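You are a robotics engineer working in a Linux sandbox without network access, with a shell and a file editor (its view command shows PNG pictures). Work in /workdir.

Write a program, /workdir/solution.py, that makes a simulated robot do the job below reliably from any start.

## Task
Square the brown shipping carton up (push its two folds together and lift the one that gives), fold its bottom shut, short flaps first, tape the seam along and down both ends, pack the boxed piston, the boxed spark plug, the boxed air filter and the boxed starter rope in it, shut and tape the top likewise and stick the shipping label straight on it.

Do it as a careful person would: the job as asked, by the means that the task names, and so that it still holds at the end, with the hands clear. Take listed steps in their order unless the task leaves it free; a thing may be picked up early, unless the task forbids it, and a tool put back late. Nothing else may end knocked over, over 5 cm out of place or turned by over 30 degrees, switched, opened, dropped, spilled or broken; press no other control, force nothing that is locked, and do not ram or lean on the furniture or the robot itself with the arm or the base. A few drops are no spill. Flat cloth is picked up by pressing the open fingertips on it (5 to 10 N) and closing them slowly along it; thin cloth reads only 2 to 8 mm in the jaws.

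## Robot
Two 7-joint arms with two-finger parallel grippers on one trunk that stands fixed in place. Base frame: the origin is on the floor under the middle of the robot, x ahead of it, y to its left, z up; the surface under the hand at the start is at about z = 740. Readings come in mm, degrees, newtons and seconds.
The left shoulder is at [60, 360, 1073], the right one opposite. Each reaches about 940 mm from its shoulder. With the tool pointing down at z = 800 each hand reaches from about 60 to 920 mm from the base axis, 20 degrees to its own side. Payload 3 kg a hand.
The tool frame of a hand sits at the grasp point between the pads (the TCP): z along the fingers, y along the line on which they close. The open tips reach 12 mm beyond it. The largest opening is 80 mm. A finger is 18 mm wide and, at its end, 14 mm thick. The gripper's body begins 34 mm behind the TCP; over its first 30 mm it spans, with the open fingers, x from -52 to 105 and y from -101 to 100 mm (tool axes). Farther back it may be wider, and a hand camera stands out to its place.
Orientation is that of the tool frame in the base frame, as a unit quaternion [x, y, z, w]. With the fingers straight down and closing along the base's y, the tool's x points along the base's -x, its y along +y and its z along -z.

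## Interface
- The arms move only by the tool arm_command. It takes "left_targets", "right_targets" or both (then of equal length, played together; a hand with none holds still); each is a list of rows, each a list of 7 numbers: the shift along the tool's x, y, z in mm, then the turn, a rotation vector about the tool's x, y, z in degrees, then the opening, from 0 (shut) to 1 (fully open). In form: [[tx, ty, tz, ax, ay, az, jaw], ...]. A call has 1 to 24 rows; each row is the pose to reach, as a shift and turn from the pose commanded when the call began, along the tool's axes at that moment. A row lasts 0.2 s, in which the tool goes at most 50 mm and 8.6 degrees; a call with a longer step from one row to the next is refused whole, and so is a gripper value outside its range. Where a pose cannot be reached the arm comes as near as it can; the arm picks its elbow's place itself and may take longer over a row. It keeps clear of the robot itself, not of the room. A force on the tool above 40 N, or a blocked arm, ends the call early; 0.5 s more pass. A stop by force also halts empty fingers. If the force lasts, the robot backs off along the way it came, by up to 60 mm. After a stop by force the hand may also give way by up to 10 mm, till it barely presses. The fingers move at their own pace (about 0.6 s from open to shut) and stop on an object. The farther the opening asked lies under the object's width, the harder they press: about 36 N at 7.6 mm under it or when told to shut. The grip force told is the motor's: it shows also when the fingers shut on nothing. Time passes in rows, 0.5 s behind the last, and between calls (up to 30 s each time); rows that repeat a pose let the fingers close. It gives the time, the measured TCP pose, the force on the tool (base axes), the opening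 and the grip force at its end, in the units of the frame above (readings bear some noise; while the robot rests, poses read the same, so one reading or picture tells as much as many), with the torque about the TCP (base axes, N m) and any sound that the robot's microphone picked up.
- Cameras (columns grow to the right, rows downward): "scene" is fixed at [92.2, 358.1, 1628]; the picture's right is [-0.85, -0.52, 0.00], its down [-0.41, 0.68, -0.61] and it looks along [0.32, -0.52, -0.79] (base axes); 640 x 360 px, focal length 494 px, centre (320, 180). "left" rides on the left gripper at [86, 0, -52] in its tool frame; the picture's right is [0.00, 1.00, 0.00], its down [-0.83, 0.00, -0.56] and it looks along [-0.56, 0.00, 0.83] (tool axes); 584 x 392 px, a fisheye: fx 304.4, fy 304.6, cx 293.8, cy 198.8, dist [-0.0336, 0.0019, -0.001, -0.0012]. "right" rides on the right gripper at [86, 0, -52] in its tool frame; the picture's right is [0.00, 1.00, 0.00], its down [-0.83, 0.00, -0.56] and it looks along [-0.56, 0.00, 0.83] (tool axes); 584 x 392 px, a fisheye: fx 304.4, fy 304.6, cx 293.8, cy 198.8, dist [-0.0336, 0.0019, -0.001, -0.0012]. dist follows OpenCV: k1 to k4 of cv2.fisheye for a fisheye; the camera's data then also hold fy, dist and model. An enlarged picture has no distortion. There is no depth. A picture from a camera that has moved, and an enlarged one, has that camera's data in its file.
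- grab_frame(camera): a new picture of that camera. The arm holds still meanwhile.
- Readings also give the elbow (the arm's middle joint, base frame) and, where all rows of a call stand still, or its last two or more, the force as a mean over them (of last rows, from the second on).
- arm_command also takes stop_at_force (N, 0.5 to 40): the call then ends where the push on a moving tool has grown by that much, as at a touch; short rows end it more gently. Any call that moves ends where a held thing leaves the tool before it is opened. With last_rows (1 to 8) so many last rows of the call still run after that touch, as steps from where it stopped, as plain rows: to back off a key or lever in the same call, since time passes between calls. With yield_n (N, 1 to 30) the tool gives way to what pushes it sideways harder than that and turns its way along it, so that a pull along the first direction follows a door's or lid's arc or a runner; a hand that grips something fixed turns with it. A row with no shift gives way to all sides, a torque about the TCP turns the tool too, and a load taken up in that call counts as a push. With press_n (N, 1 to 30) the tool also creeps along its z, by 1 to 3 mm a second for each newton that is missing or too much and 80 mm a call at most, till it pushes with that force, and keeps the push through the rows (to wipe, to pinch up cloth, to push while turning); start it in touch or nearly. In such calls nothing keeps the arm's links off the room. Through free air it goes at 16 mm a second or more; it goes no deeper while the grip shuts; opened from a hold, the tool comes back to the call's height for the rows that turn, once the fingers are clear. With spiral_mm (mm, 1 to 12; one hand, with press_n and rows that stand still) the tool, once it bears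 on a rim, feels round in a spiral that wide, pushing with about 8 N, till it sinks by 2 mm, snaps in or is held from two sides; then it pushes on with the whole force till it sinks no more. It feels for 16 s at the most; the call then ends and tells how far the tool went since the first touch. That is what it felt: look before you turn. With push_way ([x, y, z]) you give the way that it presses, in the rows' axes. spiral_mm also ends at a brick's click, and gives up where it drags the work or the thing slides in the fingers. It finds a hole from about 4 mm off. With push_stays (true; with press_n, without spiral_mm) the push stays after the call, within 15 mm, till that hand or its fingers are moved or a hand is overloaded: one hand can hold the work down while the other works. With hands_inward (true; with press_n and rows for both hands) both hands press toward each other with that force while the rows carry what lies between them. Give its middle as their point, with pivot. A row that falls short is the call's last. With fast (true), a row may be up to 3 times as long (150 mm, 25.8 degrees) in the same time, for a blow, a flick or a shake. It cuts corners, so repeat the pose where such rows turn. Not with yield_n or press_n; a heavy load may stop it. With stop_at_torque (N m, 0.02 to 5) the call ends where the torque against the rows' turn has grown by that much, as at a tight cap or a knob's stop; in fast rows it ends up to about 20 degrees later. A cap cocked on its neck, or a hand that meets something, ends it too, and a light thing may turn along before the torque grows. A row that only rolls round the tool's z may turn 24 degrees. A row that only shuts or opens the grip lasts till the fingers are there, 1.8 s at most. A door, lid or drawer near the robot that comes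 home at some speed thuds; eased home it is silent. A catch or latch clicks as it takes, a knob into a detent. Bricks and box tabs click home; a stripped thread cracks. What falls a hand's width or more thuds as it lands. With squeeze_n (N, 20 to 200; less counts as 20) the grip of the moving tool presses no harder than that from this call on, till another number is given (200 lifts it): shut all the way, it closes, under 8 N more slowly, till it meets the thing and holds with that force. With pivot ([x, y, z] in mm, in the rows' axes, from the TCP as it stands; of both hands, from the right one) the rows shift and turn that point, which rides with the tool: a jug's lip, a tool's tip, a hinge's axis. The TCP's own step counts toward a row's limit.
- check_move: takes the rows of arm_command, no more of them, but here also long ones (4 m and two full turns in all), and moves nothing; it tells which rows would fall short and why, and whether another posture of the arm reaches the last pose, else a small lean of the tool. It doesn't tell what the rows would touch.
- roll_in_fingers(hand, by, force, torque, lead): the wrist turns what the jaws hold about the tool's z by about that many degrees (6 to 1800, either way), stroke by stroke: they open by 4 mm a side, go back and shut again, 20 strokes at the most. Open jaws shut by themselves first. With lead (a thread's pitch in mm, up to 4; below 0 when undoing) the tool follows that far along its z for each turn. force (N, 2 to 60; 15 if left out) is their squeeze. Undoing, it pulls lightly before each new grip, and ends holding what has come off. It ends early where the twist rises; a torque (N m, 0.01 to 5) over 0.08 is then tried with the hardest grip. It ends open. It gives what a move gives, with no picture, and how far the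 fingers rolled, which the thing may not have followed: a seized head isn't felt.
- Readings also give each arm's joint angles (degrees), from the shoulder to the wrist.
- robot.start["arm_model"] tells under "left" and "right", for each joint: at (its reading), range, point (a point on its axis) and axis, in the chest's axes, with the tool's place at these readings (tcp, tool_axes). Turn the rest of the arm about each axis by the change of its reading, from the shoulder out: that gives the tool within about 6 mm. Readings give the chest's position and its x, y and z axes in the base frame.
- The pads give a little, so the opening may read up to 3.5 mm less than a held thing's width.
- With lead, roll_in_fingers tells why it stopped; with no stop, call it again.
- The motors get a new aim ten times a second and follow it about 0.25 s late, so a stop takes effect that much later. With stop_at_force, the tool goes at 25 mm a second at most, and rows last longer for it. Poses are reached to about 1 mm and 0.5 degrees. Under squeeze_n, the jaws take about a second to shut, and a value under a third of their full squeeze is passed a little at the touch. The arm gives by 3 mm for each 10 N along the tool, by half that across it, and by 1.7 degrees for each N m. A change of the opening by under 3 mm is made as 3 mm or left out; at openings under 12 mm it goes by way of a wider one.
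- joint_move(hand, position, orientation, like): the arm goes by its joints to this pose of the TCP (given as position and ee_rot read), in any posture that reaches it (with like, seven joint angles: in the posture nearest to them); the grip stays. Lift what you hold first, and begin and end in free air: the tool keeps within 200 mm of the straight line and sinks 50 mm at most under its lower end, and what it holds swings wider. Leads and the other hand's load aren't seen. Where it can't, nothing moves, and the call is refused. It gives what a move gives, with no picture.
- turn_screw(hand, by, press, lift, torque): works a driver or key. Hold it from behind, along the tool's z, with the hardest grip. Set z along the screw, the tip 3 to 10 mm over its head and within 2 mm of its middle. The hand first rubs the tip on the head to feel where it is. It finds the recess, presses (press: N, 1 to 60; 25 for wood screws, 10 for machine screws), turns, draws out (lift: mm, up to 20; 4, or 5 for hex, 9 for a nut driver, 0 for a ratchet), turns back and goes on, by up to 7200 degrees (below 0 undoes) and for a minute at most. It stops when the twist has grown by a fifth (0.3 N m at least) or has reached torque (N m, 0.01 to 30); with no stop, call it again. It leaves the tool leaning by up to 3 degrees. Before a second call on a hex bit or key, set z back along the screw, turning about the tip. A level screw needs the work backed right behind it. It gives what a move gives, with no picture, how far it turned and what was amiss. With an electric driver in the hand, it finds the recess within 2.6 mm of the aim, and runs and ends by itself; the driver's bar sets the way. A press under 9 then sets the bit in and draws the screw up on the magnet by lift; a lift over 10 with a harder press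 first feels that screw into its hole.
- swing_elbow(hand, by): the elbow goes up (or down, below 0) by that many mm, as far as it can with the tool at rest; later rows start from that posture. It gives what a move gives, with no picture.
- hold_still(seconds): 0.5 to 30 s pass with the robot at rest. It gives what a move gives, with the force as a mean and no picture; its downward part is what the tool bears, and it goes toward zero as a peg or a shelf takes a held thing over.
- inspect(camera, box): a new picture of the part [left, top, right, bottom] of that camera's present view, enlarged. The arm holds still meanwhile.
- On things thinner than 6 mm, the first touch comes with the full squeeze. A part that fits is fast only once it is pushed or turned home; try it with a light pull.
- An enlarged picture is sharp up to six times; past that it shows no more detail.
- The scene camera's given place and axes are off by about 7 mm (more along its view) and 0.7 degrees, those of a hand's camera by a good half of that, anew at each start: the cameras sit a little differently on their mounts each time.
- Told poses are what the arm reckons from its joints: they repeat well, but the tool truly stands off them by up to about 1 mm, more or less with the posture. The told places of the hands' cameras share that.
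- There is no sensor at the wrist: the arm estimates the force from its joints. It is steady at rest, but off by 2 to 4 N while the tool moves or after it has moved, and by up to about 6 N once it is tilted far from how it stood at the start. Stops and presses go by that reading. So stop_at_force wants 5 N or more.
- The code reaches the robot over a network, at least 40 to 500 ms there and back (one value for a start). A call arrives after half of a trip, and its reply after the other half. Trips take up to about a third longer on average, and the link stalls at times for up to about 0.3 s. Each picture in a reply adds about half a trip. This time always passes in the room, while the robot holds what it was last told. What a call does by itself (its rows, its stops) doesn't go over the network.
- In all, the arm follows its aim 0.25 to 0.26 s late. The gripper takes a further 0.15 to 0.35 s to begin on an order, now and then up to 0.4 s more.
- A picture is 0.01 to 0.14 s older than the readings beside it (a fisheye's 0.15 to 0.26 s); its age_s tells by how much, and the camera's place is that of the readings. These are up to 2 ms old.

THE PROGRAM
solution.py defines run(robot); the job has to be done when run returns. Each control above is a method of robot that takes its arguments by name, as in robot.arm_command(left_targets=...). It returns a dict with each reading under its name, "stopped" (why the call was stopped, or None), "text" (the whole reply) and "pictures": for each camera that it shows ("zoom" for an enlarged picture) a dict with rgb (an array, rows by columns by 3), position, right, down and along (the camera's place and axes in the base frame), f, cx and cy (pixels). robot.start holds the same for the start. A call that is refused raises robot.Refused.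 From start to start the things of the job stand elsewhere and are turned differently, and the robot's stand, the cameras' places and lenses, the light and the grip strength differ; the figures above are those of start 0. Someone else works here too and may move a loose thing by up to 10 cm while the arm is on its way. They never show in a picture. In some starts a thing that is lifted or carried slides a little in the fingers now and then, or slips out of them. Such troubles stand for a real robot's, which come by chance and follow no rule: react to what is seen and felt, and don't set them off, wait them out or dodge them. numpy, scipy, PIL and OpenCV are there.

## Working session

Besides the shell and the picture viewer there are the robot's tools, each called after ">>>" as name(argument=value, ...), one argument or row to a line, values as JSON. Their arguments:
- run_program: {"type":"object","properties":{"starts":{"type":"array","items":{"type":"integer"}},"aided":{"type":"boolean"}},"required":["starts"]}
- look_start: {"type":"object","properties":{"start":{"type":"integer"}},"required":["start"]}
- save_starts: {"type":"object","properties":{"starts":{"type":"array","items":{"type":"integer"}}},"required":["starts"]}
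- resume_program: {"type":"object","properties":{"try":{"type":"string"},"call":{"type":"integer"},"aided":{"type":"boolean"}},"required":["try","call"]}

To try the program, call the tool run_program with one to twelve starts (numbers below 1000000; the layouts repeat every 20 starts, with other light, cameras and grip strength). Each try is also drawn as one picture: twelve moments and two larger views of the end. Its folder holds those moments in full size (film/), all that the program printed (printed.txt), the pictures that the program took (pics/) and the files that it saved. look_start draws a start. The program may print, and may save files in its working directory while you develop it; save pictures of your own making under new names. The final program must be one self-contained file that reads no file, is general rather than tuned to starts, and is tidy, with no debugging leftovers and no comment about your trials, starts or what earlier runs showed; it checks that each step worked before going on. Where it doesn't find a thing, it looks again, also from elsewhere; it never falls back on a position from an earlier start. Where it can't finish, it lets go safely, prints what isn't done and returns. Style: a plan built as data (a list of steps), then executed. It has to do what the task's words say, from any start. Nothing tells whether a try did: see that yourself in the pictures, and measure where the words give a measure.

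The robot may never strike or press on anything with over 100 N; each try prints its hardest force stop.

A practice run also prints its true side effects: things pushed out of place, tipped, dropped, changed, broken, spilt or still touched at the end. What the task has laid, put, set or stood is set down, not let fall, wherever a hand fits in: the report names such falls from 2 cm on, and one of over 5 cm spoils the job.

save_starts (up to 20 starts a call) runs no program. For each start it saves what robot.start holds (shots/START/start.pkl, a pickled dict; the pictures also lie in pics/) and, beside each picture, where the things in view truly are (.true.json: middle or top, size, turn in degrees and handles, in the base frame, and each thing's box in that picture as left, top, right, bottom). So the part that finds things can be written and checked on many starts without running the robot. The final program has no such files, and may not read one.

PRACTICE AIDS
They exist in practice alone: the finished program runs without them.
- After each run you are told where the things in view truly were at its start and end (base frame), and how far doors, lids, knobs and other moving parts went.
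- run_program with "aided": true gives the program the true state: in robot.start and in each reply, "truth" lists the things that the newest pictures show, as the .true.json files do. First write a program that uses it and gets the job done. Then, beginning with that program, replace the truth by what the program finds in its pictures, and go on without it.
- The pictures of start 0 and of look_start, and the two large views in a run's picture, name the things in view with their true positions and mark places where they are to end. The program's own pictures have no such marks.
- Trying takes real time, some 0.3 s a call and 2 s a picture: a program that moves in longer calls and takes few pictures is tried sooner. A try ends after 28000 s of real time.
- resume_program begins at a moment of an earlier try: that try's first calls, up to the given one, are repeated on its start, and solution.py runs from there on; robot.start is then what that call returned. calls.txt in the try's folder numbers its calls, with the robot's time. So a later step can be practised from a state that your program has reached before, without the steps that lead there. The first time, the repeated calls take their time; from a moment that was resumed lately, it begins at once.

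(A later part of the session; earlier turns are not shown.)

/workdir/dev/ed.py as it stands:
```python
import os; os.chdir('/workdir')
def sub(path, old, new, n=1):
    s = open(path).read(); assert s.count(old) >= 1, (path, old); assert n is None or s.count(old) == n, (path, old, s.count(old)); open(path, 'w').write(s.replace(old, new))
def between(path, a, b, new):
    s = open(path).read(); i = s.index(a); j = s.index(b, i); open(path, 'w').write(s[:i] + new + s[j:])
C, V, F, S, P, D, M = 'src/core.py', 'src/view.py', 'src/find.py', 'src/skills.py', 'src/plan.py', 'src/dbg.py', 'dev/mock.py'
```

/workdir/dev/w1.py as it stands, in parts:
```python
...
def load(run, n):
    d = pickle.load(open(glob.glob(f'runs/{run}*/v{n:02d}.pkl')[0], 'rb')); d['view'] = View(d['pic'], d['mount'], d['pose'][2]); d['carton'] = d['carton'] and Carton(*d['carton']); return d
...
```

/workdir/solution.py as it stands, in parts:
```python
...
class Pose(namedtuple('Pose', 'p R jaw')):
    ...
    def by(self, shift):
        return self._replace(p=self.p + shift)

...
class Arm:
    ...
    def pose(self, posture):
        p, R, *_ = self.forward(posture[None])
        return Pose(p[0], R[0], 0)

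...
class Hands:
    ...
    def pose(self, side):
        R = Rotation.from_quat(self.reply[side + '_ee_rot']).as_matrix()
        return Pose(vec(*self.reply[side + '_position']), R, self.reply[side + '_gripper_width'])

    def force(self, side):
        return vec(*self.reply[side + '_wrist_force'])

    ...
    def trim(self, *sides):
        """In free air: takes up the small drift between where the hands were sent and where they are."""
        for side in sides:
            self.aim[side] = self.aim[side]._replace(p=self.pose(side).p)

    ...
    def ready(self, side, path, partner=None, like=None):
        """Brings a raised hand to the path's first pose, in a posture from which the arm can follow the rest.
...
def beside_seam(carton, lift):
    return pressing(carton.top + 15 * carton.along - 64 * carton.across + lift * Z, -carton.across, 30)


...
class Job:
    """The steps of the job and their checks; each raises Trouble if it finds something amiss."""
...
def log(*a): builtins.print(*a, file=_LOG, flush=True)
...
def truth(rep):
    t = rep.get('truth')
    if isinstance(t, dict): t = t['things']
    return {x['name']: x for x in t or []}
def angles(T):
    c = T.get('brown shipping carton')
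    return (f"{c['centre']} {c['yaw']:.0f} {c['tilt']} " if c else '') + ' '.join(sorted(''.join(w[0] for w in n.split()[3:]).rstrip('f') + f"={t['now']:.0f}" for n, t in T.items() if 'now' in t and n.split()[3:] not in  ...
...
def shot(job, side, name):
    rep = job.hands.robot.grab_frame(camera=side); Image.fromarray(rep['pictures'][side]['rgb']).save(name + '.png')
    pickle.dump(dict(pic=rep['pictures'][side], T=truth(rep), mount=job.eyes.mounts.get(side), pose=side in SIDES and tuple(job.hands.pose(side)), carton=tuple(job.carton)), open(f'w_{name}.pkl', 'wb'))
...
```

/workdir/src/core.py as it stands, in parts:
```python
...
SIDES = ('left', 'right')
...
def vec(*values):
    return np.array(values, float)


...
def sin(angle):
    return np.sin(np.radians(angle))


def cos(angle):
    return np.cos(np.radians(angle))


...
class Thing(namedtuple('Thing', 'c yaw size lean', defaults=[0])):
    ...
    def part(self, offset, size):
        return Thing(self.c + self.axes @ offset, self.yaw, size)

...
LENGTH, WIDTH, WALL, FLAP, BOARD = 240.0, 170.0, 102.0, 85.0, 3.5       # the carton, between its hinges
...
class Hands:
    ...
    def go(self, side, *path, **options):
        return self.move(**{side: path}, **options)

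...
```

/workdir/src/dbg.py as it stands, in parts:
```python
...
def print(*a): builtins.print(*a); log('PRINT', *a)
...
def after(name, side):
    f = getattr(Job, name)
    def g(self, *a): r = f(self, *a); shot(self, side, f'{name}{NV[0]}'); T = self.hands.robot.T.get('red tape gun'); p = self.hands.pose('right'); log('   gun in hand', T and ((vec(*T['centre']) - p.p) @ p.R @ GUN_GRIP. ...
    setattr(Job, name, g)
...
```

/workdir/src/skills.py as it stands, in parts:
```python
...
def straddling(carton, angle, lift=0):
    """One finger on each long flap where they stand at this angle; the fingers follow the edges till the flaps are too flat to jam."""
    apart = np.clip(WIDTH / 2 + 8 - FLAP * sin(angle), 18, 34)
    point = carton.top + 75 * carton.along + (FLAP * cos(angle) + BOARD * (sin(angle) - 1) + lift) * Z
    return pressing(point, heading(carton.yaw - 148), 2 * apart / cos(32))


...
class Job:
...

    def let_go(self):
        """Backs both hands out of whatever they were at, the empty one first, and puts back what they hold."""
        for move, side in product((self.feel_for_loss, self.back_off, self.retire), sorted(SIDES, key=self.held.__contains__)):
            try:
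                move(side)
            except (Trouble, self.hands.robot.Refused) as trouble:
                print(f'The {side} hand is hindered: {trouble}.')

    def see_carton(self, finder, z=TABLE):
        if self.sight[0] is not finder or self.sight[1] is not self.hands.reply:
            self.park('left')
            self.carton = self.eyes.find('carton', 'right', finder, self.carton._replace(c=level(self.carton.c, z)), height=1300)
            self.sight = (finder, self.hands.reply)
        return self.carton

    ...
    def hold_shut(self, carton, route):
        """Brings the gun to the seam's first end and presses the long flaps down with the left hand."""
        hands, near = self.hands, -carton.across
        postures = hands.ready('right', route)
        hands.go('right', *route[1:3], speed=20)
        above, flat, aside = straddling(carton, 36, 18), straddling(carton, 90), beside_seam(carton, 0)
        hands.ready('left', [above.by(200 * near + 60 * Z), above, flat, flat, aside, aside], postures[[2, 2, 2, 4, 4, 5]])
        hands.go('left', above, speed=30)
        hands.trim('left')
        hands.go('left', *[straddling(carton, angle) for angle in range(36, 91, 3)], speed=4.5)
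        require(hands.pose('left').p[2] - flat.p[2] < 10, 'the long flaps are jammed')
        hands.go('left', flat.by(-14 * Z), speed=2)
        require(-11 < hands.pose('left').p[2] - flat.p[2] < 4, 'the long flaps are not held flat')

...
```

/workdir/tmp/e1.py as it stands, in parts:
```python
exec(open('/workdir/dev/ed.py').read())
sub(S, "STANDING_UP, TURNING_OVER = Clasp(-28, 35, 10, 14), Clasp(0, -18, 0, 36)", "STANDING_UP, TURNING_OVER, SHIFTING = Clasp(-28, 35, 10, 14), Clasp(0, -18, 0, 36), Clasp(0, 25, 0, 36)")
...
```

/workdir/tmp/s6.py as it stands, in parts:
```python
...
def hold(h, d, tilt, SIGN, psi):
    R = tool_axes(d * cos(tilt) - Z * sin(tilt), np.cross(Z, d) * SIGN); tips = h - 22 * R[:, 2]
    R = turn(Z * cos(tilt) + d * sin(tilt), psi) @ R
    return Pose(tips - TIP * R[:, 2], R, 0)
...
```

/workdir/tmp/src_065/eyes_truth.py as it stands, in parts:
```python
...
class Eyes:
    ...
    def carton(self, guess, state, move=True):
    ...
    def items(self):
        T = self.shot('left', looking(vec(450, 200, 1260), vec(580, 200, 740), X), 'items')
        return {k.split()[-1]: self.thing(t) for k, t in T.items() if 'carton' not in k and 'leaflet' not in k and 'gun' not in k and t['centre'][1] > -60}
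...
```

View /workdir/tmp/a.png

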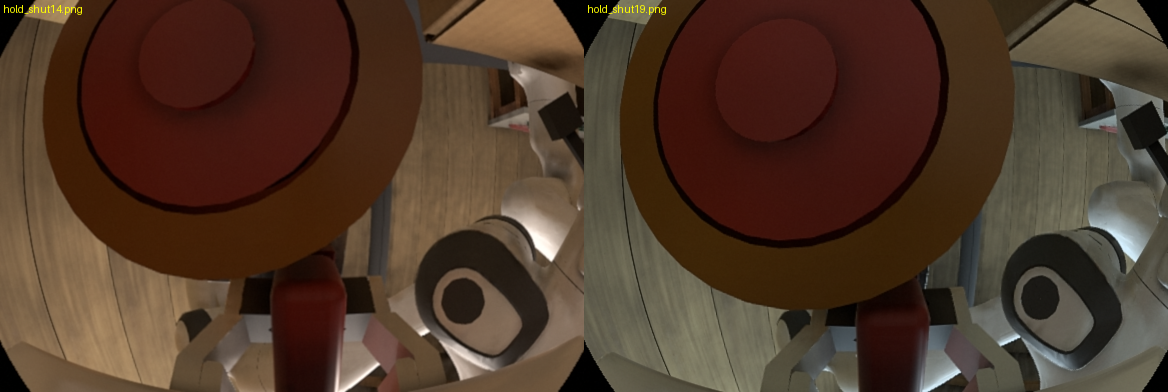

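```bash
cd /workdir; sed -n '/^class Hands/,$p' src/core.py; sed -n 1,60p src/core.py
```

```text
class Hands:
    """Moves the hands along poses given in the base frame."""

    def __init__(self, robot):
        self.robot, self.reply, self.heard = robot, robot.start, []
        self.arms = {side: Arm(robot.start, side) for side in SIDES}
        self.aim = {side: self.pose(side) for side in SIDES}

    def pose(self, side):
        R = Rotation.from_quat(self.reply[side + '_ee_rot']).as_matrix()
        return Pose(vec(*self.reply[side + '_position']), R, self.reply[side + '_gripper_width'])

    def force(self, side):
        return vec(*self.reply[side + '_wrist_force'])

    def wrench(self, side):
        return np.array([self.reply[side + '_wrist_force'], self.reply[side + '_torque']])

    def joints(self, side):
        return vec(*self.reply[side + '_joint angles'])

    def hears(self, sound):
        return any(sound in line for line in self.heard)

    def adopt(self, side):
        self.aim[side] = self.pose(side).opened(self.aim[side].jaw)

    def trim(self, *sides):
        """In free air: takes up the small drift between where the hands were sent and where they are."""
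        for side in sides:
            self.aim[side] = self.aim[side]._replace(p=self.pose(side).p)

    def move(self, speed=45, spin=8, touch=None, loose=False, **paths):
        """Plays the hands' paths together, at most `speed` mm and `spin` degrees a row.

        With `touch` (N) the move ends at a contact and tells so. With `loose` it goes on where
        something leaves the fingers. Any other stop is Trouble.
        """
        sides = list(paths)
        rows, last = [], [self.aim[side] for side in sides]
        for poses in zip(*paths.values()):
            n = max(steps_between(a, b, speed, spin) for a, b in zip(last, poses))
            rows += zip(*(a.toward(b, n) for a, b in zip(last, poses)))
            last = poses
        while rows:
            starts = [self.aim[side] for side in sides]
            n = next((i for i, row in enumerate(rows[:24]) if any(a.gap(b)[1] > 150 for a, b in zip(starts, row))), 24)
            call, rows = rows[:n], rows[n:]
            args = {'stop_at_force': touch} if touch else {}
            for side, start, poses in zip(sides, starts, zip(*call)):
                args[side + '_targets'] = [np.r_[start.R.T @ (q.p - start.p), Rotation.from_matrix(start.R.T @ q.R).as_rotvec(degrees=True),
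                                                 np.clip(q.jaw / 80, 0, 1)].tolist() for q in poses]
                self.aim[side] = poses[-1]
            self.reply = self.robot.arm_command(**args)
            self.heard += [line for line in self.reply['text'].splitlines() if 'heard' in line]
            why = self.reply['stopped'] or ('out of reach' if 'out of reach' in self.reply['text'] else None)
            if why:
                for side in sides:
                    self.adopt(side)
                if touch and 'as much as was asked' in why:
                    return True
                if not (loose and 'left the tool' in why):
                    raise Trouble(why)
                rest = [call[-1]] + rows
                return self.move(speed, spin, touch, loose, **dict(zip(sides, zip(*rest))))
        return False

    def go(self, side, *path, **options):
        return self.move(**{side: path}, **options)

    def both(self, *pairs, **options):
        return self.move(**dict(zip(SIDES, zip(*pairs))), **options)

    def shift(self, side, by, **options):
        return self.go(side, self.aim[side].by(by), **options)

    def set_jaw(self, side, jaw, rows=4):
        self.go(side, *[self.aim[side].opened(jaw)] * rows, loose=True)

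    def swing(self, side, pose, posture):
        """Goes to the pose by the joints; tells whether the arm found a way."""
        try:
            self.reply = self.robot.joint_move(hand=side, position=pose.p.tolist(), like=posture.tolist(),
                                               orientation=Rotation.from_matrix(pose.R).as_quat().tolist())
        except self.robot.Refused:
            return False
        self.aim[side] = pose.opened(self.aim[side].jaw)
        if self.reply['stopped']:
            self.adopt(side)
            raise Trouble(self.reply['stopped'])
        return True

    def detour(self, side, path, postures, others):
        """Reaches the first of the postures where the arm finds no way by itself: along its joints' line, or by way of its parking place."""
        arm, start, now = self.arms[side], self.aim[side], self.joints(side)
        vias = [arm.pose(now + k * (postures[0] - now)) for k in (.25, .5, .75)]
        vias = [via.at(max(via.p[2], min(start.p[2], path[0].p[2]))).opened(start.jaw) for via in vias]
        traces, least, _ = arm.follow(now[None], [start, *vias, *path], others[:1] * 3 + others)
        if least[0] > 3:
            self.go(side, *vias, speed=30)
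            return traces[0, 4:]
        require(self.swing(side, PARKED[side].at(max(HIGH, path[0].p[2])), arm.at) and self.swing(side, path[0], postures[0]),
                f'the {side} arm finds no way there')
        return postures

    def ready(self, side, path, partner=None, like=None):
        """Brings a raised hand to the path's first pose, in a posture from which the arm can follow the rest.

        `partner` gives the other arm's postures along the path, if that moves too; `like` is a posture to keep near.
        Returns this arm's postures along the path.
        """
        other = SIDES[side == 'left']
        arm, now = self.arms[side], self.joints(side)
        standing = self.arms[other].balls(self.joints(other)[None])[0]
        others = [standing] * len(path) if partner is None else list(self.arms[other].balls(partner))
        traces, least, _ = arm.follow(now[None], [self.aim[side], *path], [standing, *others])
        trace, direct = traces[0, 1:], least[0]
        if direct < 14 or like is not None:
            better, margin = arm.best_posture(path, now, others, now if arm.load else like)
            if max(direct, margin) < 0:
                raise Trouble(f'the {side} arm has no posture for this')
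            if margin > (direct + 3 if like is None else 3):
                if self.swing(side, path[0], better[0]):
                    trace = better
                elif direct < 3:
                    trace = self.detour(side, path, better, [standing, *others])
        if abs(self.aim[side].jaw - path[0].jaw) > 1 or max(self.aim[side].gap(path[0])) > 2:
            self.go(side, path[0])
        return trace
"""Erects a shipping carton, packs it, tapes it shut and labels it. Lengths in mm, angles in degrees."""
from collections import namedtuple
from copy import copy
from functools import partial
from itertools import combinations, product, zip_longest

import cv2
import numpy as np
from scipy.optimize import differential_evolution, least_squares
from scipy.spatial.distance import cdist
from scipy.spatial.transform import Rotation

# ---------------------------------------------------------------- geometry

X, Y, Z = np.eye(3)
SIDES = ('left', 'right')
TABLE = 740.0
TIP, TIP_X, TIP_Y = 12.4, 8.7, 13.5     # a fingertip's reach past the TCP, half width and thickness


class Trouble(Exception):
    """Something did not go as planned."""


def require(condition, complaint):
    if not condition:
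        raise Trouble(complaint)


def vec(*values):
    return np.array(values, float)


def unit(v):
    return v / np.linalg.norm(v)


def sin(angle):
    return np.sin(np.radians(angle))


def cos(angle):
    return np.cos(np.radians(angle))


def heading(yaw):
    return vec(cos(yaw), sin(yaw), 0)


def yaw_of(v):
    return np.degrees(np.arctan2(v[1], v[0]))


def wrap(angle, period=360):
    return (angle + period / 2) % period - period / 2


def level(p, z):
    return vec(p[0], p[1], z)
```

```bash
cd /workdir; python3 - <<'E'
exec(open('/workdir/dev/ed.py').read())
sub(S, '''    """One finger on each long flap where they stand at this angle; the fingers follow the edges till the flaps are too flat to jam."""
    apart = np.clip(WIDTH / 2 + 8 - FLAP * sin(angle), 18, 34)
''', '''    """One fingertip on the edge of each long flap where they stand at this angle, so that the push has no sideways part."""
    apart = max(6, WIDTH / 2 + BOARD * cos(angle) - FLAP * sin(angle) - 4)
''')
sub(S, "        hands.go('left', *[straddling(carton, angle) for angle in range(36, 91, 3)], speed=4.5)\n", "        hands.go('left', *[straddling(carton, angle) for angle in (*np.arange(36, 69, 1.5), *range(69, 91, 3))], speed=4.5)\n")
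sub(D, "T['yaw'], T['tilt'])); return r", "T['yaw'], T['tilt']), name == 'hold_shut' and [(n[22:], (np.array([self.carton.along, self.carton.across]) @ (vec(*t['centre']) - self.carton.top)).round().tolist()) for n, t in self.hands.robot.T.items() if 'centre' in t and n[22:] in ('left wall', 'right wall', 'front bottom flap')]); return r")
E
src/mk 076_start500 7 -l 7
```

```text
resume 076_start500 138
ok 1797 lines
```

>>> resume_program(
  try="076_start500",
  call=138,
  aided=true,
)

```text
start 500: the program ran to its end; ended at 365 s after 30 calls; force stops 1, the hardest at 40 N; side effects: none; picture: runs/081_start500/film.png
truly, at the start (base frame, mm): brown shipping carton middle [420.0, -133.0, 742.0], turned -89.0 degrees; boxed piston middle [419.0, 200.0, 768.0], turned -29.0 degrees; brown shipping carton inside top [375.0, -134.0, 828.0], turned -89.0 degrees; boxed spark plug middle [393.0, 297.0, 753.0], turned 90.0 degrees; boxed air filter middle [530.0, 92.0, 757.0], turned 147.0 degrees; boxed starter rope middle [361.0, 101.0, 755.0], turned -157.0 degrees; shipping label middle [646.0, 185.0, 815.0], turned -99.0 degrees; brown shipping carton left top flap middle [509.0, -95.0, 749.0], turned to 0.0 degrees (shut 90.0, open 0.0); brown shipping carton front top flap middle [514.0, -130.0, 742.0], turned to 0.0 degrees (shut 90.0, open 0.0); label feeder middle [672.0, 180.0, 777.0], turned -99.0 degrees; brown shipping carton left wall middle [419.0, -98.0, 749.0], turned to 2.0 degrees (shut 90.0, open 0.0); brown shipping carton back top flap middle [518.0, -300.0, 752.0], turned to 0.0 degrees (shut 90.0, open 0.0); brown shipping carton back wall middle [424.0, -302.0, 752.0], turned to 178.0 degrees (shut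 90.0, open 0.0); brown shipping carton right top flap middle [515.0, -336.0, 745.0], turned to -0.0 degrees (shut 90.0, open 0.0); brown shipping carton left bottom flap middle [329.0, -100.0, 749.0], turned to 0.0 degrees (shut 90.0, open 0.0); brown shipping carton front bottom flap middle [326.0, -135.0, 742.0], turned to 0.0 degrees (shut 90.0, open 0.0)
truly, at the end (base frame, mm): brown shipping carton middle [329.0, -77.0, 876.0], turned -114.0 degrees; boxed piston middle [419.0, 200.0, 768.0], turned -29.0 degrees; brown shipping carton inside top [408.0, -112.0, 921.0], turned -114.0 degrees; boxed spark plug middle [393.0, 297.0, 753.0], turned 90.0 degrees; boxed air filter middle [542.0, 109.0, 757.0], turned 158.0 degrees; boxed starter rope middle [65.0, 215.0, 61.0], turned -47.0 degrees; shipping label middle [646.0, 185.0, 815.0], turned -99.0 degrees; brown shipping carton left bottom flap middle [437.0, -42.0, 924.0], turned to 88.6 degrees (shut 90.0, open 0.0); brown shipping carton front bottom flap middle [355.0, -89.0, 959.0], turned to 41.8 degrees (shut 90.0, open 0.0); brown shipping carton back bottom flap middle [458.0, -140.0, 958.0], turned to 43.4 degrees (shut 90.0, open 0.0); brown shipping carton left wall middle [456.0, -3.0, 876.0], turned to 87.9 degrees (shut 90.0, open 0.0); brown shipping carton right bottom flap middle [377.0, -187.0, 924.0], turned to 88.7 degrees (shut 90.0, open 0.0); brown shipping carton back wall middle [486.0, -152.0, 876.0], turned to 92.1 degrees (shut 90.0, open 0.0); brown shipping carton left top flap middle [456.0, -4.0, 787.0], turned to 1.1 degrees (shut 90.0, open 0.0); brown shipping carton right wall middle [359.0, -226.0, 876.0], turned to 87.9 degrees (shut 90.0, open 0.0); brown shipping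 carton front top flap middle [329.0, -77.0, 783.0], turned to 0.8 degrees (shut 90.0, open 0.0)
truly, parts that move: brown shipping carton left top flap turns from 90 (shut) to 0 (open) degrees: 0 at the start, 0 to 1.1 on the way, 1.1 at the end; brown shipping carton front top flap turns from 90 (shut) to 0 (open) degrees: 0 at the start, -1 to 1.6 on the way, 0.8 at the end; brown shipping carton left wall turns from 90 (shut) to 0 (open) degrees: 2 at the start, 2 to 89.1 on the way, 87.9 at the end; brown shipping carton back top flap turns from 90 (shut) to 0 (open) degrees: 0 at the start, 0 to 1 on the way, 1 at the end; brown shipping carton back wall turns from 90 (shut) to 0 (open) degrees: 178 at the start, 90.9 to 178 on the way, 92.1 at the end; brown shipping carton right top flap turns from 90 (shut) to 0 (open) degrees: -0 at the start, -0 to -0 on the way, -0 at the end; brown shipping carton left bottom flap turns from 90 (shut) to 0 (open) degrees: 0 at the start, 0 to 89.3 on the way, 88.6 at the end; brown shipping carton front bottom flap turns from 90 (shut) to 0 (open) degrees: 0 at the start, 0 to 72.7 on the way, 41.8 at the end
Trying to tape the bottom: the long flaps are jammed.
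The left hand is hindered: out of reach.
The left hand is hindered: stopped (left hand): the force on the tool passed its limit at 40 N (the readings are from after the stop); the commanded pose is now the measured one.
The right hand is hindered: out of reach.
GAVE UP tape the bottom
```

```bash
cd /workdir; cut -c1-220 runs/081*/log.txt | grep -v 'jm\|grasp' | head -60
```

```text
== 7 tape the bottom [0s] #0 real 0
  . #1 ready+22 | qr [-18,-7,34,102,11,110,16]
   v01 carton .25,.96/.31,1.00 [ 456.7 -195. ] 250.8 err [-3.1  1.7] -0.2 skew -1 [ 80. 110.  39.  44.] |  -109 90 bb=44 fb=39 lb=87 lw=89 rb=88 rw=89 1s
  . #4 ready+22 | qr [-31,-6,12,114,-7,98,-19]
   v02 gun .74,1.00/.74,1.00/.38,1.00 [ 454.  -524.4] 1.1 err [-3.5 -0.2] -0.9 1s
  . #8 ready+22 | qr [-133,61,136,128,-44,76,-168]
   v03 gun .45,1.00/.45,1.00/.39,1.00 [ 457.1 -527.6] 0.4 err [-0.4 -3.4] -1.6 1s
   MOVED red tape gun [ 494. -506.  769.] [505.0, -511.0, 1269.0] 1.0 1
   gun in hand (array([38.9, 17.8, -1.8]), 1.0, 1) False
  . #19 hold_shut+4 | r z1047 d[-0.3  0.1 -0.4] F[-3.2 -3.6 -4.9] w21.8 g22 T[ -3. -17.  -2.] | qr [-22,59,69,82,4,102,-112]
  . #20 ready+22 | l z1090 d[-0.5  0.3 -0.5] F[-0.5 -0.1  2.2] w80.1 | r z1047 d[-0.3 -0.  -0.1] F[-1.7 -3.5 -5.1] w22.1 g22 T[ -3. -11.   4.] | ql [36,-4,36,128,10,31,-13]
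  . #21 hold_shut+7 | l z1030 d[-1.8 -0.6 -0.2] F[-0.9 -0.2  1.6] w80.1 | r z1047 d[-0.3 -0.1 -0.1] F[-1.4 -2.9 -6.2] w22.1 g23 T[-8.  4. 13.] | ql [34,26,28,100,-6,33,-16]
  . #23 hold_shut+9 | l z965 d[ 1.7 -0.6 19.6] F[ 0.5  1.8 32.6] w13.2 | r z1048 d[-0.6  0.1  0.4] F[-1.6 -2.6 -6.7] w22.1 g22 T[-7.  8. 17.] | ql [36,31,25,103,-9,23,-15]
   @ ['tape', 'g', 'hold_shut', 'require']
PRINT Trying to tape the bottom: the long flaps are jammed.
  . #24 feel_for_loss+3 | l z965 d[ 1.7 -0.6 19.6] F[ 0.7  1.7 32.6] w13.2 | r z1048 d[-0.6  0.1  0.4] F[-1.6 -2.6 -6.7] w22.1 g22 T[-7.  9. 17.] | qr [-22,59,69,82,4,102,-112]
   > #25 left hand out of reach, approached as far as the arm can: row 1 (row 1: the arm can't take that pose from this posture; short by 0.0 mm and 3.0 degree
  . #25 back_off+4 | l z975 d[0. 0. 0.] F[-0.7 -0.5  5.5] w33.9 | r z1048 d[-0.3 -0.2  0.2] F[-1.8 -2.5 -5. ] w22.1 g22 T[-15.  -7.  17.] | ql [36,30,25,104,-10,22,-15]
PRINT The left hand is hindered: out of reach.
  . #26 back_off+4 | l z975 d[0. 0. 0.] F[-0.8 -0.1  5.5] w33.9 | r z1058 d[-0.7  0.7  0.1] F[-0.9 -3.1 -4.6] w22.1 g22 T[  2. -24.   1.] | qr [-18,60,68,77,4,104,-110]
  . #27 back_off+5 | l z975 d[0. 0. 0.] F[-0.7 -0.6  5.4] w33.9 | r z1078 d[-0.2  0.6  0.5] F[-1.2 -3.1 -5.7] w21.8 g22 T[  6.  -7. -15.] | qr [-18,59,69,75,5,105,-109]
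   REFUSED joint_move it found no way there; nothing moved
   > #28 heard: thud
   STOP #28 stopped (left hand): the force on the tool passed its limit at 40 N (the readings are from after the stop); the commanded pose is now the measured one
PRINT The left hand is hindered: stopped (left hand): the force on the tool passed its limit at 40 N (the readings are from after the stop); the commanded pose is now the measured one.
   > #29 right hand out of reach, approached as far as the arm can: row 6 (row 6: the arm would meet the other arm; short by 12.0 mm and 0.0 degrees)
   > #29 heard: thud
  . #29 put_back+5 | l z1008 d[-0.1 -0.4  0.3] F[-0.8 -0.6  0.8] w33.9 | r z1191 d[0. 0. 0.] F[-1.2 -3.8 -1.7] w0.0 g15 T[ 13.  -3. -13.] | qr [-23,51,76,76,12,109,-103]
PRINT The right hand is hindered: out of reach.
PRINT GAVE UP tape the bottom
```

View /workdir/runs/081_start500/film.png

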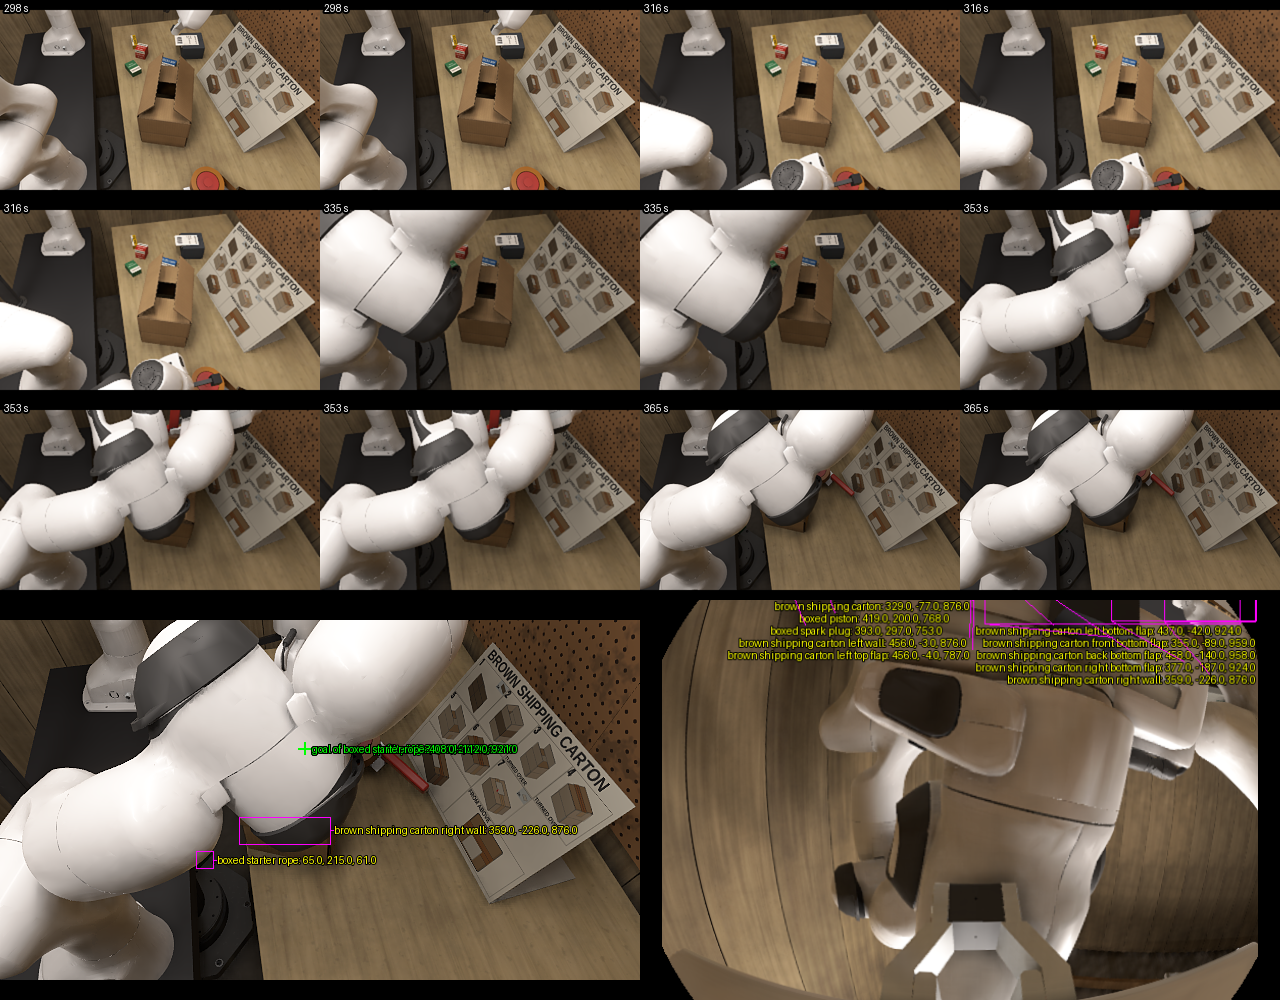

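```bash
cd /workdir; grep -n -A6 'def straddling' runs/077*/solution.py; grep -n -B2 -A22 'def hold_shut' runs/077*/solution.py | tail -28; cat > tmp/x2.py <<'E'
def hold_shut(self, carton, route):
    hands, near = self.hands, -carton.across
    postures = hands.ready('right', route)
    hands.go('right', *route[1:3], speed=20)
    above, flat, aside = straddling(carton, 36, 18), straddling(carton, 90), beside_seam(carton, 0)
    hands.ready('left', [above.by(200 * near + 60 * Z), above, flat, flat, aside, aside], postures[[2, 2, 2, 4, 4, 5]])
    hands.go('left', above, speed=30)
    hands.trim('left')
    for a in range(36, 79, 6):
        hands.go('left', *[straddling(carton, angle) for angle in np.arange(max(36, a - 4.5), a + .1, 1.5)], speed=4.5)
        shot(self, 'left', f'p{a}'); T = hands.robot.T if False else truth(hands.robot.grab_frame(camera='scene')) or {}
        T = {**T, **pickle.load(open(f'w_p{a}.pkl', 'rb'))['T']}
        A = np.array([carton.along, carton.across, Z])
        log(a, 'hand', A @ (hands.pose('left').p - straddling(carton, a).p), hands.pose('left').jaw, round(straddling(carton, a).jaw), A @ hands.force('left'), [(n[22:], (A @ (vec(*t['centre']) - carton.top)).round().tolist()) for n, t in T.items() if 'centre' in t and n.startswith('brown') and n[22:] in ('', 'left wall', 'right wall')], angles(T).split(']')[-1])
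    raise ValueError
Job.hold_shut = hold_shut
E
src/mk 076_start500 7 -l 7 -x tmp/x2.py
```

```text
991:def straddling(carton, angle, lift=0, reach=74):
992-    """One finger on each long flap, near its edge, where the flaps stand at this angle."""
993-    apart = WIDTH / 2 - reach * sin(angle - 6) + BOARD * cos(angle)
994-    height = reach * cos(angle) + BOARD * (sin(angle) - 1) + lift
995-    point = carton.top + 75 * carton.along - 3 * cos(angle) * carton.across + height * Z
996-    return pressing(point, heading(carton.yaw - 148), min(80, 2 * apart / cos(32)))
997-
1464-
1465-    def bear(self, pose, normal, force, unloaded):
1466-        """Eases the roller onto a face till it bears on it with this force; returns the shift that took."""
1467-        hands, arm = self.hands, pose.R @ GUN_GRIP.T @ ROLLER / 1000
1468-        compliance, weights = .25 + 18 * np.sum(np.cross(arm, normal) ** 2), vec(1, 18)[:, None]
1469-        wrenches = np.array([(weights * [axis, np.cross(arm, axis)]).ravel() for axis in np.eye(3)]).T
1470-        shift = 0
1471-        for _ in range(12):
1472-            hands.go('right', pose.by(-shift * normal), speed=3)
1473-            missing = force - normal @ np.linalg.lstsq(wrenches, (weights * (hands.wrench('right') - unloaded)).ravel())[0]
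1474-            if abs(missing) < force / 5:
--
1772-    log('== end', f'[{job.hands.robot.t:.0f}s] real {time.time() - t0:.0f}'); builtins.print('done')
1773-
1774:def hold_shut(self, carton, route):
1775-    hands, near = self.hands, -carton.across
1776-    postures = hands.ready('right', route)
1777-    hands.go('right', *route[1:3], speed=20)
1778-    above, flat, aside = straddling(carton, 35, 25), straddling(carton, 90), beside_seam(carton, 0)
1779-    hands.ready('left', [above.by(200 * near + 60 * Z), above, flat, flat, aside, aside], postures[[2, 2, 2, 4, 4, 5]])
1780-    hands.go('left', above, speed=30)
1781-    hands.trim('left')
1782-    for angle in (35, *range(42, 91, 6)):
1783-        hands.go('left', straddling(carton, angle), speed=4)
1784-        shot(self, 'left', f'a{angle}'); log(angle, angles(self.hands.robot.T))
1785-        if angle in (42, 66, 84): shot(self, 'right', f'r{angle}')
1786-    raise SystemExit
1787-Job.hold_shut = hold_shut
resume 076_start500 138
ok 1814 lines
```

>>> resume_program(
  try="076_start500",
  call=138,
  aided=true,
)

```text
start 500: the program ran to its end; ended at 365 s after 45 calls; force stops 0; side effects: parcel back bottom is still touched; parcel front bottom is still touched; parcel gun is still touched; picture: runs/082_start500/film.png
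truly, at the start (base frame, mm): brown shipping carton middle [420.0, -133.0, 742.0], turned -89.0 degrees; boxed piston middle [419.0, 200.0, 768.0], turned -29.0 degrees; brown shipping carton inside top [375.0, -134.0, 828.0], turned -89.0 degrees; boxed spark plug middle [393.0, 297.0, 753.0], turned 90.0 degrees; boxed air filter middle [530.0, 92.0, 757.0], turned 147.0 degrees; boxed starter rope middle [361.0, 101.0, 755.0], turned -157.0 degrees; shipping label middle [646.0, 185.0, 815.0], turned -99.0 degrees; brown shipping carton left top flap middle [509.0, -95.0, 749.0], turned to 0.0 degrees (shut 90.0, open 0.0); brown shipping carton front top flap middle [514.0, -130.0, 742.0], turned to 0.0 degrees (shut 90.0, open 0.0); label feeder middle [672.0, 180.0, 777.0], turned -99.0 degrees; brown shipping carton left wall middle [419.0, -98.0, 749.0], turned to 2.0 degrees (shut 90.0, open 0.0); brown shipping carton back top flap middle [518.0, -300.0, 752.0], turned to 0.0 degrees (shut 90.0, open 0.0); brown shipping carton back wall middle [424.0, -302.0, 752.0], turned to 178.0 degrees (shut 90.0, open 0.0); brown shipping carton right top flap middle [515.0, -336.0, 745.0], turned to -0.0 degrees (shut 90.0, open 0.0); brown shipping carton left bottom flap middle [329.0, -100.0, 749.0], turned to 0.0 degrees (shut 90.0, open 0.0); brown shipping carton front bottom flap middle [326.0, -135.0, 742.0], turned to 0.0 degrees (shut 90.0, open 0.0)
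truly, at the end (base frame, mm): brown shipping carton middle [387.0, -166.0, 876.0], turned -109.0 degrees; boxed piston middle [419.0, 200.0, 768.0], turned -29.0 degrees; brown shipping carton inside top [469.0, -194.0, 921.0], turned -109.0 degrees; boxed air filter middle [530.0, 92.0, 757.0], turned 147.0 degrees; brown shipping carton right bottom flap middle [444.0, -273.0, 924.0], turned to 89.1 degrees (shut 90.0, open 0.0); red tape gun middle [522.0, 4.0, 1010.0], turned 164.0 degrees; brown shipping carton front bottom flap middle [425.0, -179.0, 944.0], turned to 66.8 degrees (shut 90.0, open 0.0); brown shipping carton back bottom flap middle [513.0, -216.0, 946.0], turned to 63.6 degrees (shut 90.0, open 0.0); brown shipping carton right wall middle [429.0, -313.0, 876.0], turned to 87.7 degrees (shut 90.0, open 0.0); brown shipping carton back wall middle [549.0, -229.0, 876.0], turned to 92.3 degrees (shut 90.0, open 0.0); brown shipping carton left bottom flap middle [492.0, -123.0, 924.0], turned to 89.2 degrees (shut 90.0, open 0.0); brown shipping carton left wall middle [508.0, -82.0, 876.0], turned to 87.7 degrees (shut 90.0, open 0.0); brown shipping carton right top flap middle [428.0, -313.0, 786.0], turned to -0.0 degrees (shut 90.0, open 0.0); brown shipping carton left top flap middle [508.0, -82.0, 786.0], turned to 0.0 degrees (shut 90.0, open 0.0); carton leaflet middle [779.0, -185.0, 873.0], turned -82.0 degrees
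truly, parts that move: brown shipping carton left top flap turns from 90 (shut) to 0 (open) degrees: 0 at the start, 0 to 0 on the way, 0 at the end; brown shipping carton front top flap turns from 90 (shut) to 0 (open) degrees: 0 at the start, 0 to 1.6 on the way, 1.6 at the end; brown shipping carton left wall turns from 90 (shut) to 0 (open) degrees: 2 at the start, 2 to 89.1 on the way, 87.7 at the end; brown shipping carton back top flap turns from 90 (shut) to 0 (open) degrees: 0 at the start, 0 to 6.9 on the way, 6.9 at the end; brown shipping carton back wall turns from 90 (shut) to 0 (open) degrees: 178 at the start, 90.8 to 178 on the way, 92.3 at the end; brown shipping carton right top flap turns from 90 (shut) to 0 (open) degrees: -0 at the start, -0 to -0 on the way, -0 at the end; brown shipping carton left bottom flap turns from 90 (shut) to 0 (open) degrees: 0 at the start, 0 to 89.2 on the way, 89.2 at the end; brown shipping carton front bottom flap turns from 90 (shut) to 0 (open) degrees: 0 at the start, 0 to 66.8 on the way, 66.8 at the end
CRASH tape the bottom
```

```bash
cd /workdir; grep '^[0-9]' runs/082*/log.txt | cut -c1-260; python3 - <<'E'
from PIL import Image
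import glob
ims=[Image.open(glob.glob(f'/workdir/runs/082*/p{a}.png')[0]).crop((150,130,440,340)).resize((435,315)) for a in (36,42,48,54,66,78)]
o=Image.new('RGB',(435*3,630))
for i,m in enumerate(ims): o.paste(m,(435*(i%3),315*(i//3)))
o.save('/workdir/tmp/a.png')
E
```

```text
36 hand [ 0.3 -0.6 -0. ] 80.1 80 [0.8 0.3 1.9] [('right wall', [122.0, 3.0, -54.0]), ('', [-1.0, -84.0, -54.0])]  -109 90 bb=44 fb=39 lb=87 rb=88 rw=89
42 hand [ 0.1 -0.1  1.5] 62.7 63 [0.8 0.7 3.7] [('right wall', [122.0, 3.0, -54.0])] bb=44 fb=40 lb=87 rb=88 rw=89
48 hand [ 0.1 -0.6  3.1] 47.0 48 [ 0.4 -0.6  7.1] [('right wall', [121.0, 2.0, -54.0])] bb=44 fb=44 lb=88 rb=88 rw=89
54 hand [ 0.5 -0.9  4.4] 33.3 34 [-0.9  0.1 10.3] [('', [-3.0, -84.0, -54.0]), ('right wall', [121.0, 2.0, -54.0])]  -110 90 bb=46 fb=49 lb=88 rb=88 rw=89
60 hand [ 0.7 -0.7  5.4] 19.9 22 [-0.7 -0.7 10.5] [('', [-5.0, -84.0, -54.0]), ('right wall', [119.0, 2.0, -54.0])]  -109 90 bb=48 fb=54 lb=89 rb=88 rw=88
66 hand [ 0.5 -0.2  6.9] 12.9 14 [-2.9 -1.8 14.3] [('', [-6.0, -82.0, -54.0]), ('right wall', [120.0, 5.0, -54.0])]  -109 90 bb=53 fb=60 lb=89 rb=89 rw=88
72 hand [ 1.  -1.6  3.1] 14.3 14 [ 1.3 -2.1  8.4] [('', [-5.0, -75.0, -54.0]), ('right wall', [120.0, 12.0, -54.0])]  -109 90 bb=63 bt=7 fb=65 lb=89 rb=89 rw=88
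78 hand [ 0.7 -0.7  8.9] 14.3 14 [-0.1 -0.3 17. ] [('', [-5.0, -75.0, -54.0]), ('right wall', [120.0, 12.0, -54.0])]  -109 90 bb=64 fb=67 lb=89 rb=89 rw=88
```

View /workdir/tmp/a.png

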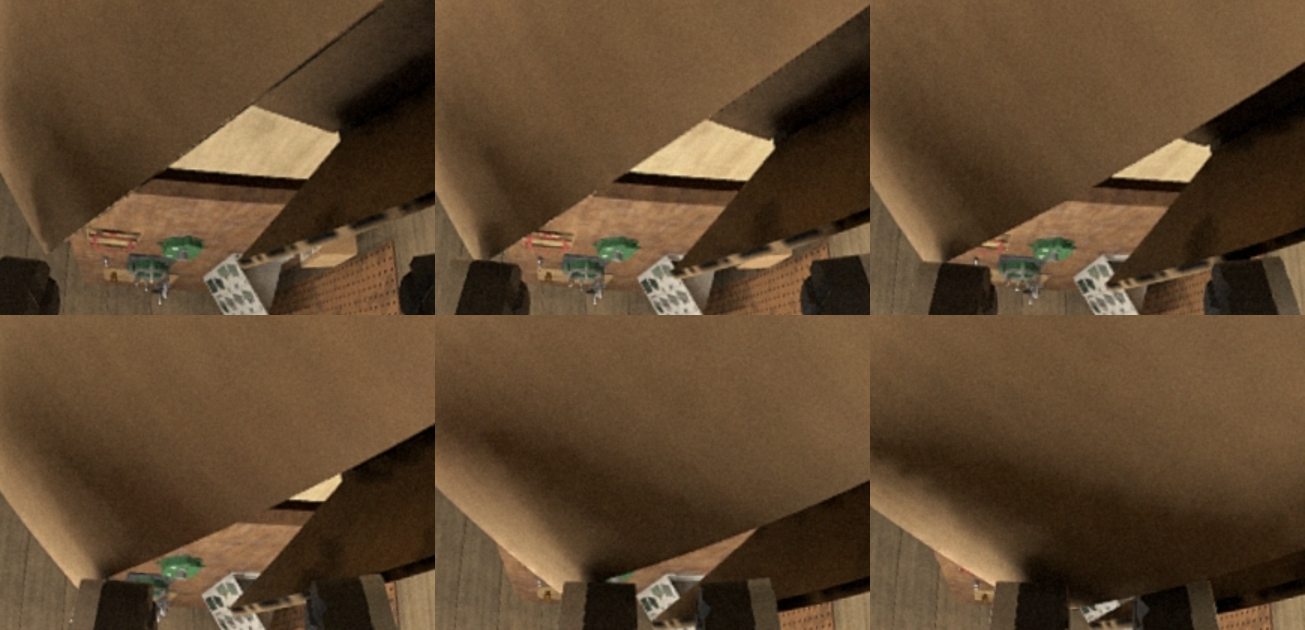

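```bash
cd /workdir; cat src/find.py | sed -n 1,110p
```

```text
# ---------------------------------------------------------------- finding things
# A finder takes views, a guess and how far from it to search; it returns the thing, or None if it is not sure.

def around(guess, reach):
    return [(middle - reach, middle + reach) for middle in guess.c[:2]]


def moved_to(thing, values):
    return thing._replace(c=vec(*values[:2], thing.c[2]), yaw=values[2])


def find_tube(views, guess, reach):
    """The carton before it is stood up: flat, or raised and lying on a long wall."""
    if reach > 60:
        guess = guess._replace(c=densest(views, around(guess, reach + 250), TABLE + 10, (brown, 90)))
    best = max(fit(views, tube_shape, [*guess.c[:2], guess.yaw, skew], [min(reach, 70)] * 2 + [reach / 3, span], brown)
               for skew, span in ((-88, .1), (-45, 23), (0, 22)))
    x, y, yaw, skew = best.values
    return Carton(vec(x, y, TABLE + BOARD + WIDTH / 2 * cos(skew)), yaw, skew) if best.edges > .2 and best.paint > .8 else None


def find_carton(views, guess, reach):
    """The standing carton; the last of the guess' folded flaps may be at any angle."""
    def attempt(middles, spans):
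        return fit(views, partial(carton_shape, guess.c[2]), [*guess.c[:2], guess.yaw, 0, *middles], [reach, reach, 4 + reach / 5, 8, *spans], brown, SOFT)

    earlier = guess.flaps[:-1]
    options = [attempt(earlier, [12] * len(earlier))]
    if guess.flaps:
        options.append(attempt([*earlier, 62], [12] * len(earlier) + [52]))
    best = max(options)
    return moved_to(guess, best.values)._replace(skew=best.values[3], flaps=tuple(best.values[4:])) if best.edges > .2 and best.paint > .7 else None


def find_shut_carton(views, guess, reach):
    best = fit(views, lambda *values: carton_shape(guess.c[2], *values, 90, 90, 90, 90), [*guess.c[:2], guess.yaw, 0], [reach, reach, 4 + reach / 5, 5], brown, SOFT)
    return moved_to(guess, best.values)._replace(skew=best.values[3]) if best.edges > .13 and best.paint > .7 else None


def find_folded_carton(views, guess, reach):
    """The carton with all upper flaps folded, whether the long ones have sprung back or not."""
    return find_carton(views, guess, reach) or find_shut_carton(views, guess, reach)


def find_gun(views, guess, reach):
    """The tape gun, lying on either side."""
    hub = densest(views, around(guess, reach + 100), TABLE + 55, (hued(354, .2), 25), (hued(300, .3), 40))
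    handle, red, options = grid((-107, 3, 12), (-4, 4, 2), (-16, -16, 1)), showing(views, hued(354, .2)), [guess]
    for lean, offset in ((0, HUB), (180, HUB + 22 * Y)):
        guns = [Thing(hub - turn(Z, yaw) @ (offset * (1, cos(lean), 1)), yaw, guess.size, lean) for yaw in range(-180, 180, 4)]
        options.append(max(guns, key=lambda gun: red(gun.c + handle @ turn(Z, gun.yaw).T).mean()))
    fits = [(fit(views, partial(gun_shape, gun.lean), [*gun.c[:2], gun.yaw], [20, 20, 8]), gun) for gun in options]
    best, gun = max(fits, key=lambda found: found[0].edges)
    return moved_to(guess, best.values)._replace(lean=gun.lean) if best.edges > .4 else None


def find_box(name, views, guess, reach):
    """One of the boxed parts, lying on any of its faces."""
    size, *colour = BOXES[name]
    if reach < 60:
        options, span = [guess], [reach, reach, 15]
    else:
        middle = densest(views, around(guess, reach), TABLE + 30, (hued(*colour), 14))
        faces = {round(size[order[2]] / 10): size[order] for order in ([1, 2, 0], [0, 2, 1], [0, 1, 2])}
        options, span = [Thing(level(middle, TABLE + sides[2] / 2), 0, sides) for sides in faces.values()], [size.max() / 2 + 8] * 2 + [95]
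    fits = [(fit(views, partial(box_shape, box), [*box.c[:2], box.yaw], span, not_wooden), box) for box in options]
    best, box = max(fits, key=lambda found: found[0].edges + .06 * (found[1].size[2] == size[2]))
    return moved_to(box, best.values) if best.edges > .3 and best.paint > .45 else None


def find_label(views, guess, reach):
    """The label; found afresh, it lies on its feeder, which is toward its own y."""
    span = [reach, reach, 15]
    if reach > 60:
        guess, span = guess._replace(c=densest(views, around(guess, reach), guess.c[2], (white, 25), (dark, 35))), [45, 45, 95]
    best = fit(views, partial(box_shape, guess), [*guess.c[:2], guess.yaw], span, white)
    label = moved_to(guess, best.values)
    if reach > 60:
        rim = grid((-45, 45, 9), (64, 78, 3), (0, 0, 1))
        label = max(label, label._replace(yaw=label.yaw + 180), key=lambda way: showing(views, dark)(way.c + rim @ way.axes.T).mean())
    return label if best.edges > .4 and best.paint > .4 else None


def find_leaflet(views, guess, reach):
    best = fit(views, partial(box_shape, guess), [*guess.c[:2], guess.yaw], [reach / 2, reach, 25], grey)
    return moved_to(guess, best.values) if best.edges > .3 else None


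def taped_share(view, start, run, across):
    """Along how much of a run there is a strip that is glossier than the card on both its sides, or of another tint."""
    stations = start + np.linspace(0, 1, 12)[:, None, None] * run
    strip, *beside = (view.at(view.tone, stations + np.linspace(a, b, 5)[:, None] * across).mean(1) for a, b in ((-12, 12), (-56, -40), (40, 56)))
    contrast = np.linalg.norm(np.maximum(strip - np.array(beside), [0, -np.inf, -np.inf]) * [1, 2, 1], axis=-1).min(0)
    return (contrast > .09).mean()


def gapes(view, carton):
    """Whether the view goes down into the shade of an open carton, rather than onto shut flaps."""
    spots = level(carton.c, TABLE + WALL + FLAP) + grid((-105, 105, 15), (-70, 70, 11), (0, 0, 1)) @ turn(Z, carton.yaw).T
    return showing([view], shaded)(spots).mean() > .5


def shows_inside(view, carton, name):
    """Whether the view shows this box's colour in the open carton."""
    spots = carton.c + grid((-105, 105, 43), (-70, 70, 29), (0, 0, 1)) @ turn(Z, carton.yaw).T
    return showing([view], hued(*BOXES[name][1:]))(spots).mean() > .008


def find_table_edge(views):
    plan = floor_plan((120, 600), (-700, 400), TABLE, 2)
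```

```bash
cd /workdir; python3 - <<'E'
exec(open('/workdir/dev/ed.py').read())
sub(S, "        hands.go('left', *[straddling(carton, angle) for angle in (*np.arange(36, 69, 1.5), *range(69, 91, 3))], speed=4.5)\n",
"""        hands.go('left', *[straddling(carton, angle, -2.5 * sum(angle > rest for rest in carton.flaps[2:]))         # the arm gives under each flap
                           for angle in (*np.arange(36, 69, 1.5), *range(69, 91, 3))], speed=4.5)
""")
between(S, "    def let_go(self):", "    def see_carton(", '''    def let_go(self):
        """Backs both hands out of whatever they were at, the empty one first unless it is hindered, and puts back what they hold."""
        for order in (1, 1, -1, 1):
            try:
                for move, side in product((self.feel_for_loss, self.back_off, self.retire), sorted(SIDES, key=self.held.__contains__)[::order]):
                    move(side)
                return
            except (Trouble, self.hands.robot.Refused) as trouble:
                print(f'A hand is hindered: {trouble}.')

''')
E
sed -n '/def back_off/,/def see_carton/p' src/skills.py; src/mk 076_start500 7 -l 7
```

```text
    def back_off(self, side):
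        hands, pose = self.hands, self.hands.aim[side]
        if pose.p[2] < HIGH - 5:
            loose = pose if side in self.held else pose.opened(min(80, pose.jaw + 20))
            hands.go(side, *[loose] * 3, loose.by(20 * self.carton.outward(pose.p) + 10 * Z), speed=8, loose=True)
            hands.go(side, hands.aim[side].at(max(1000, pose.p[2] + 30)), speed=15, loose=True)
            if side not in self.held:
                self.withdraw(side)

    def retire(self, side):
        (self.put_back if side in self.held else self.park)(side)

    def let_go(self):
        """Backs both hands out of whatever they were at, the empty one first unless it is hindered, and puts back what they hold."""
        for order in (1, 1, -1, 1):
            try:
                for move, side in product((self.feel_for_loss, self.back_off, self.retire), sorted(SIDES, key=self.held.__contains__)[::order]):
                    move(side)
                return
            except (Trouble, self.hands.robot.Refused) as trouble:
                print(f'A hand is hindered: {trouble}.')

    def see_carton(self, finder, z=TABLE):
resume 076_start500 138
ok 1800 lines
```

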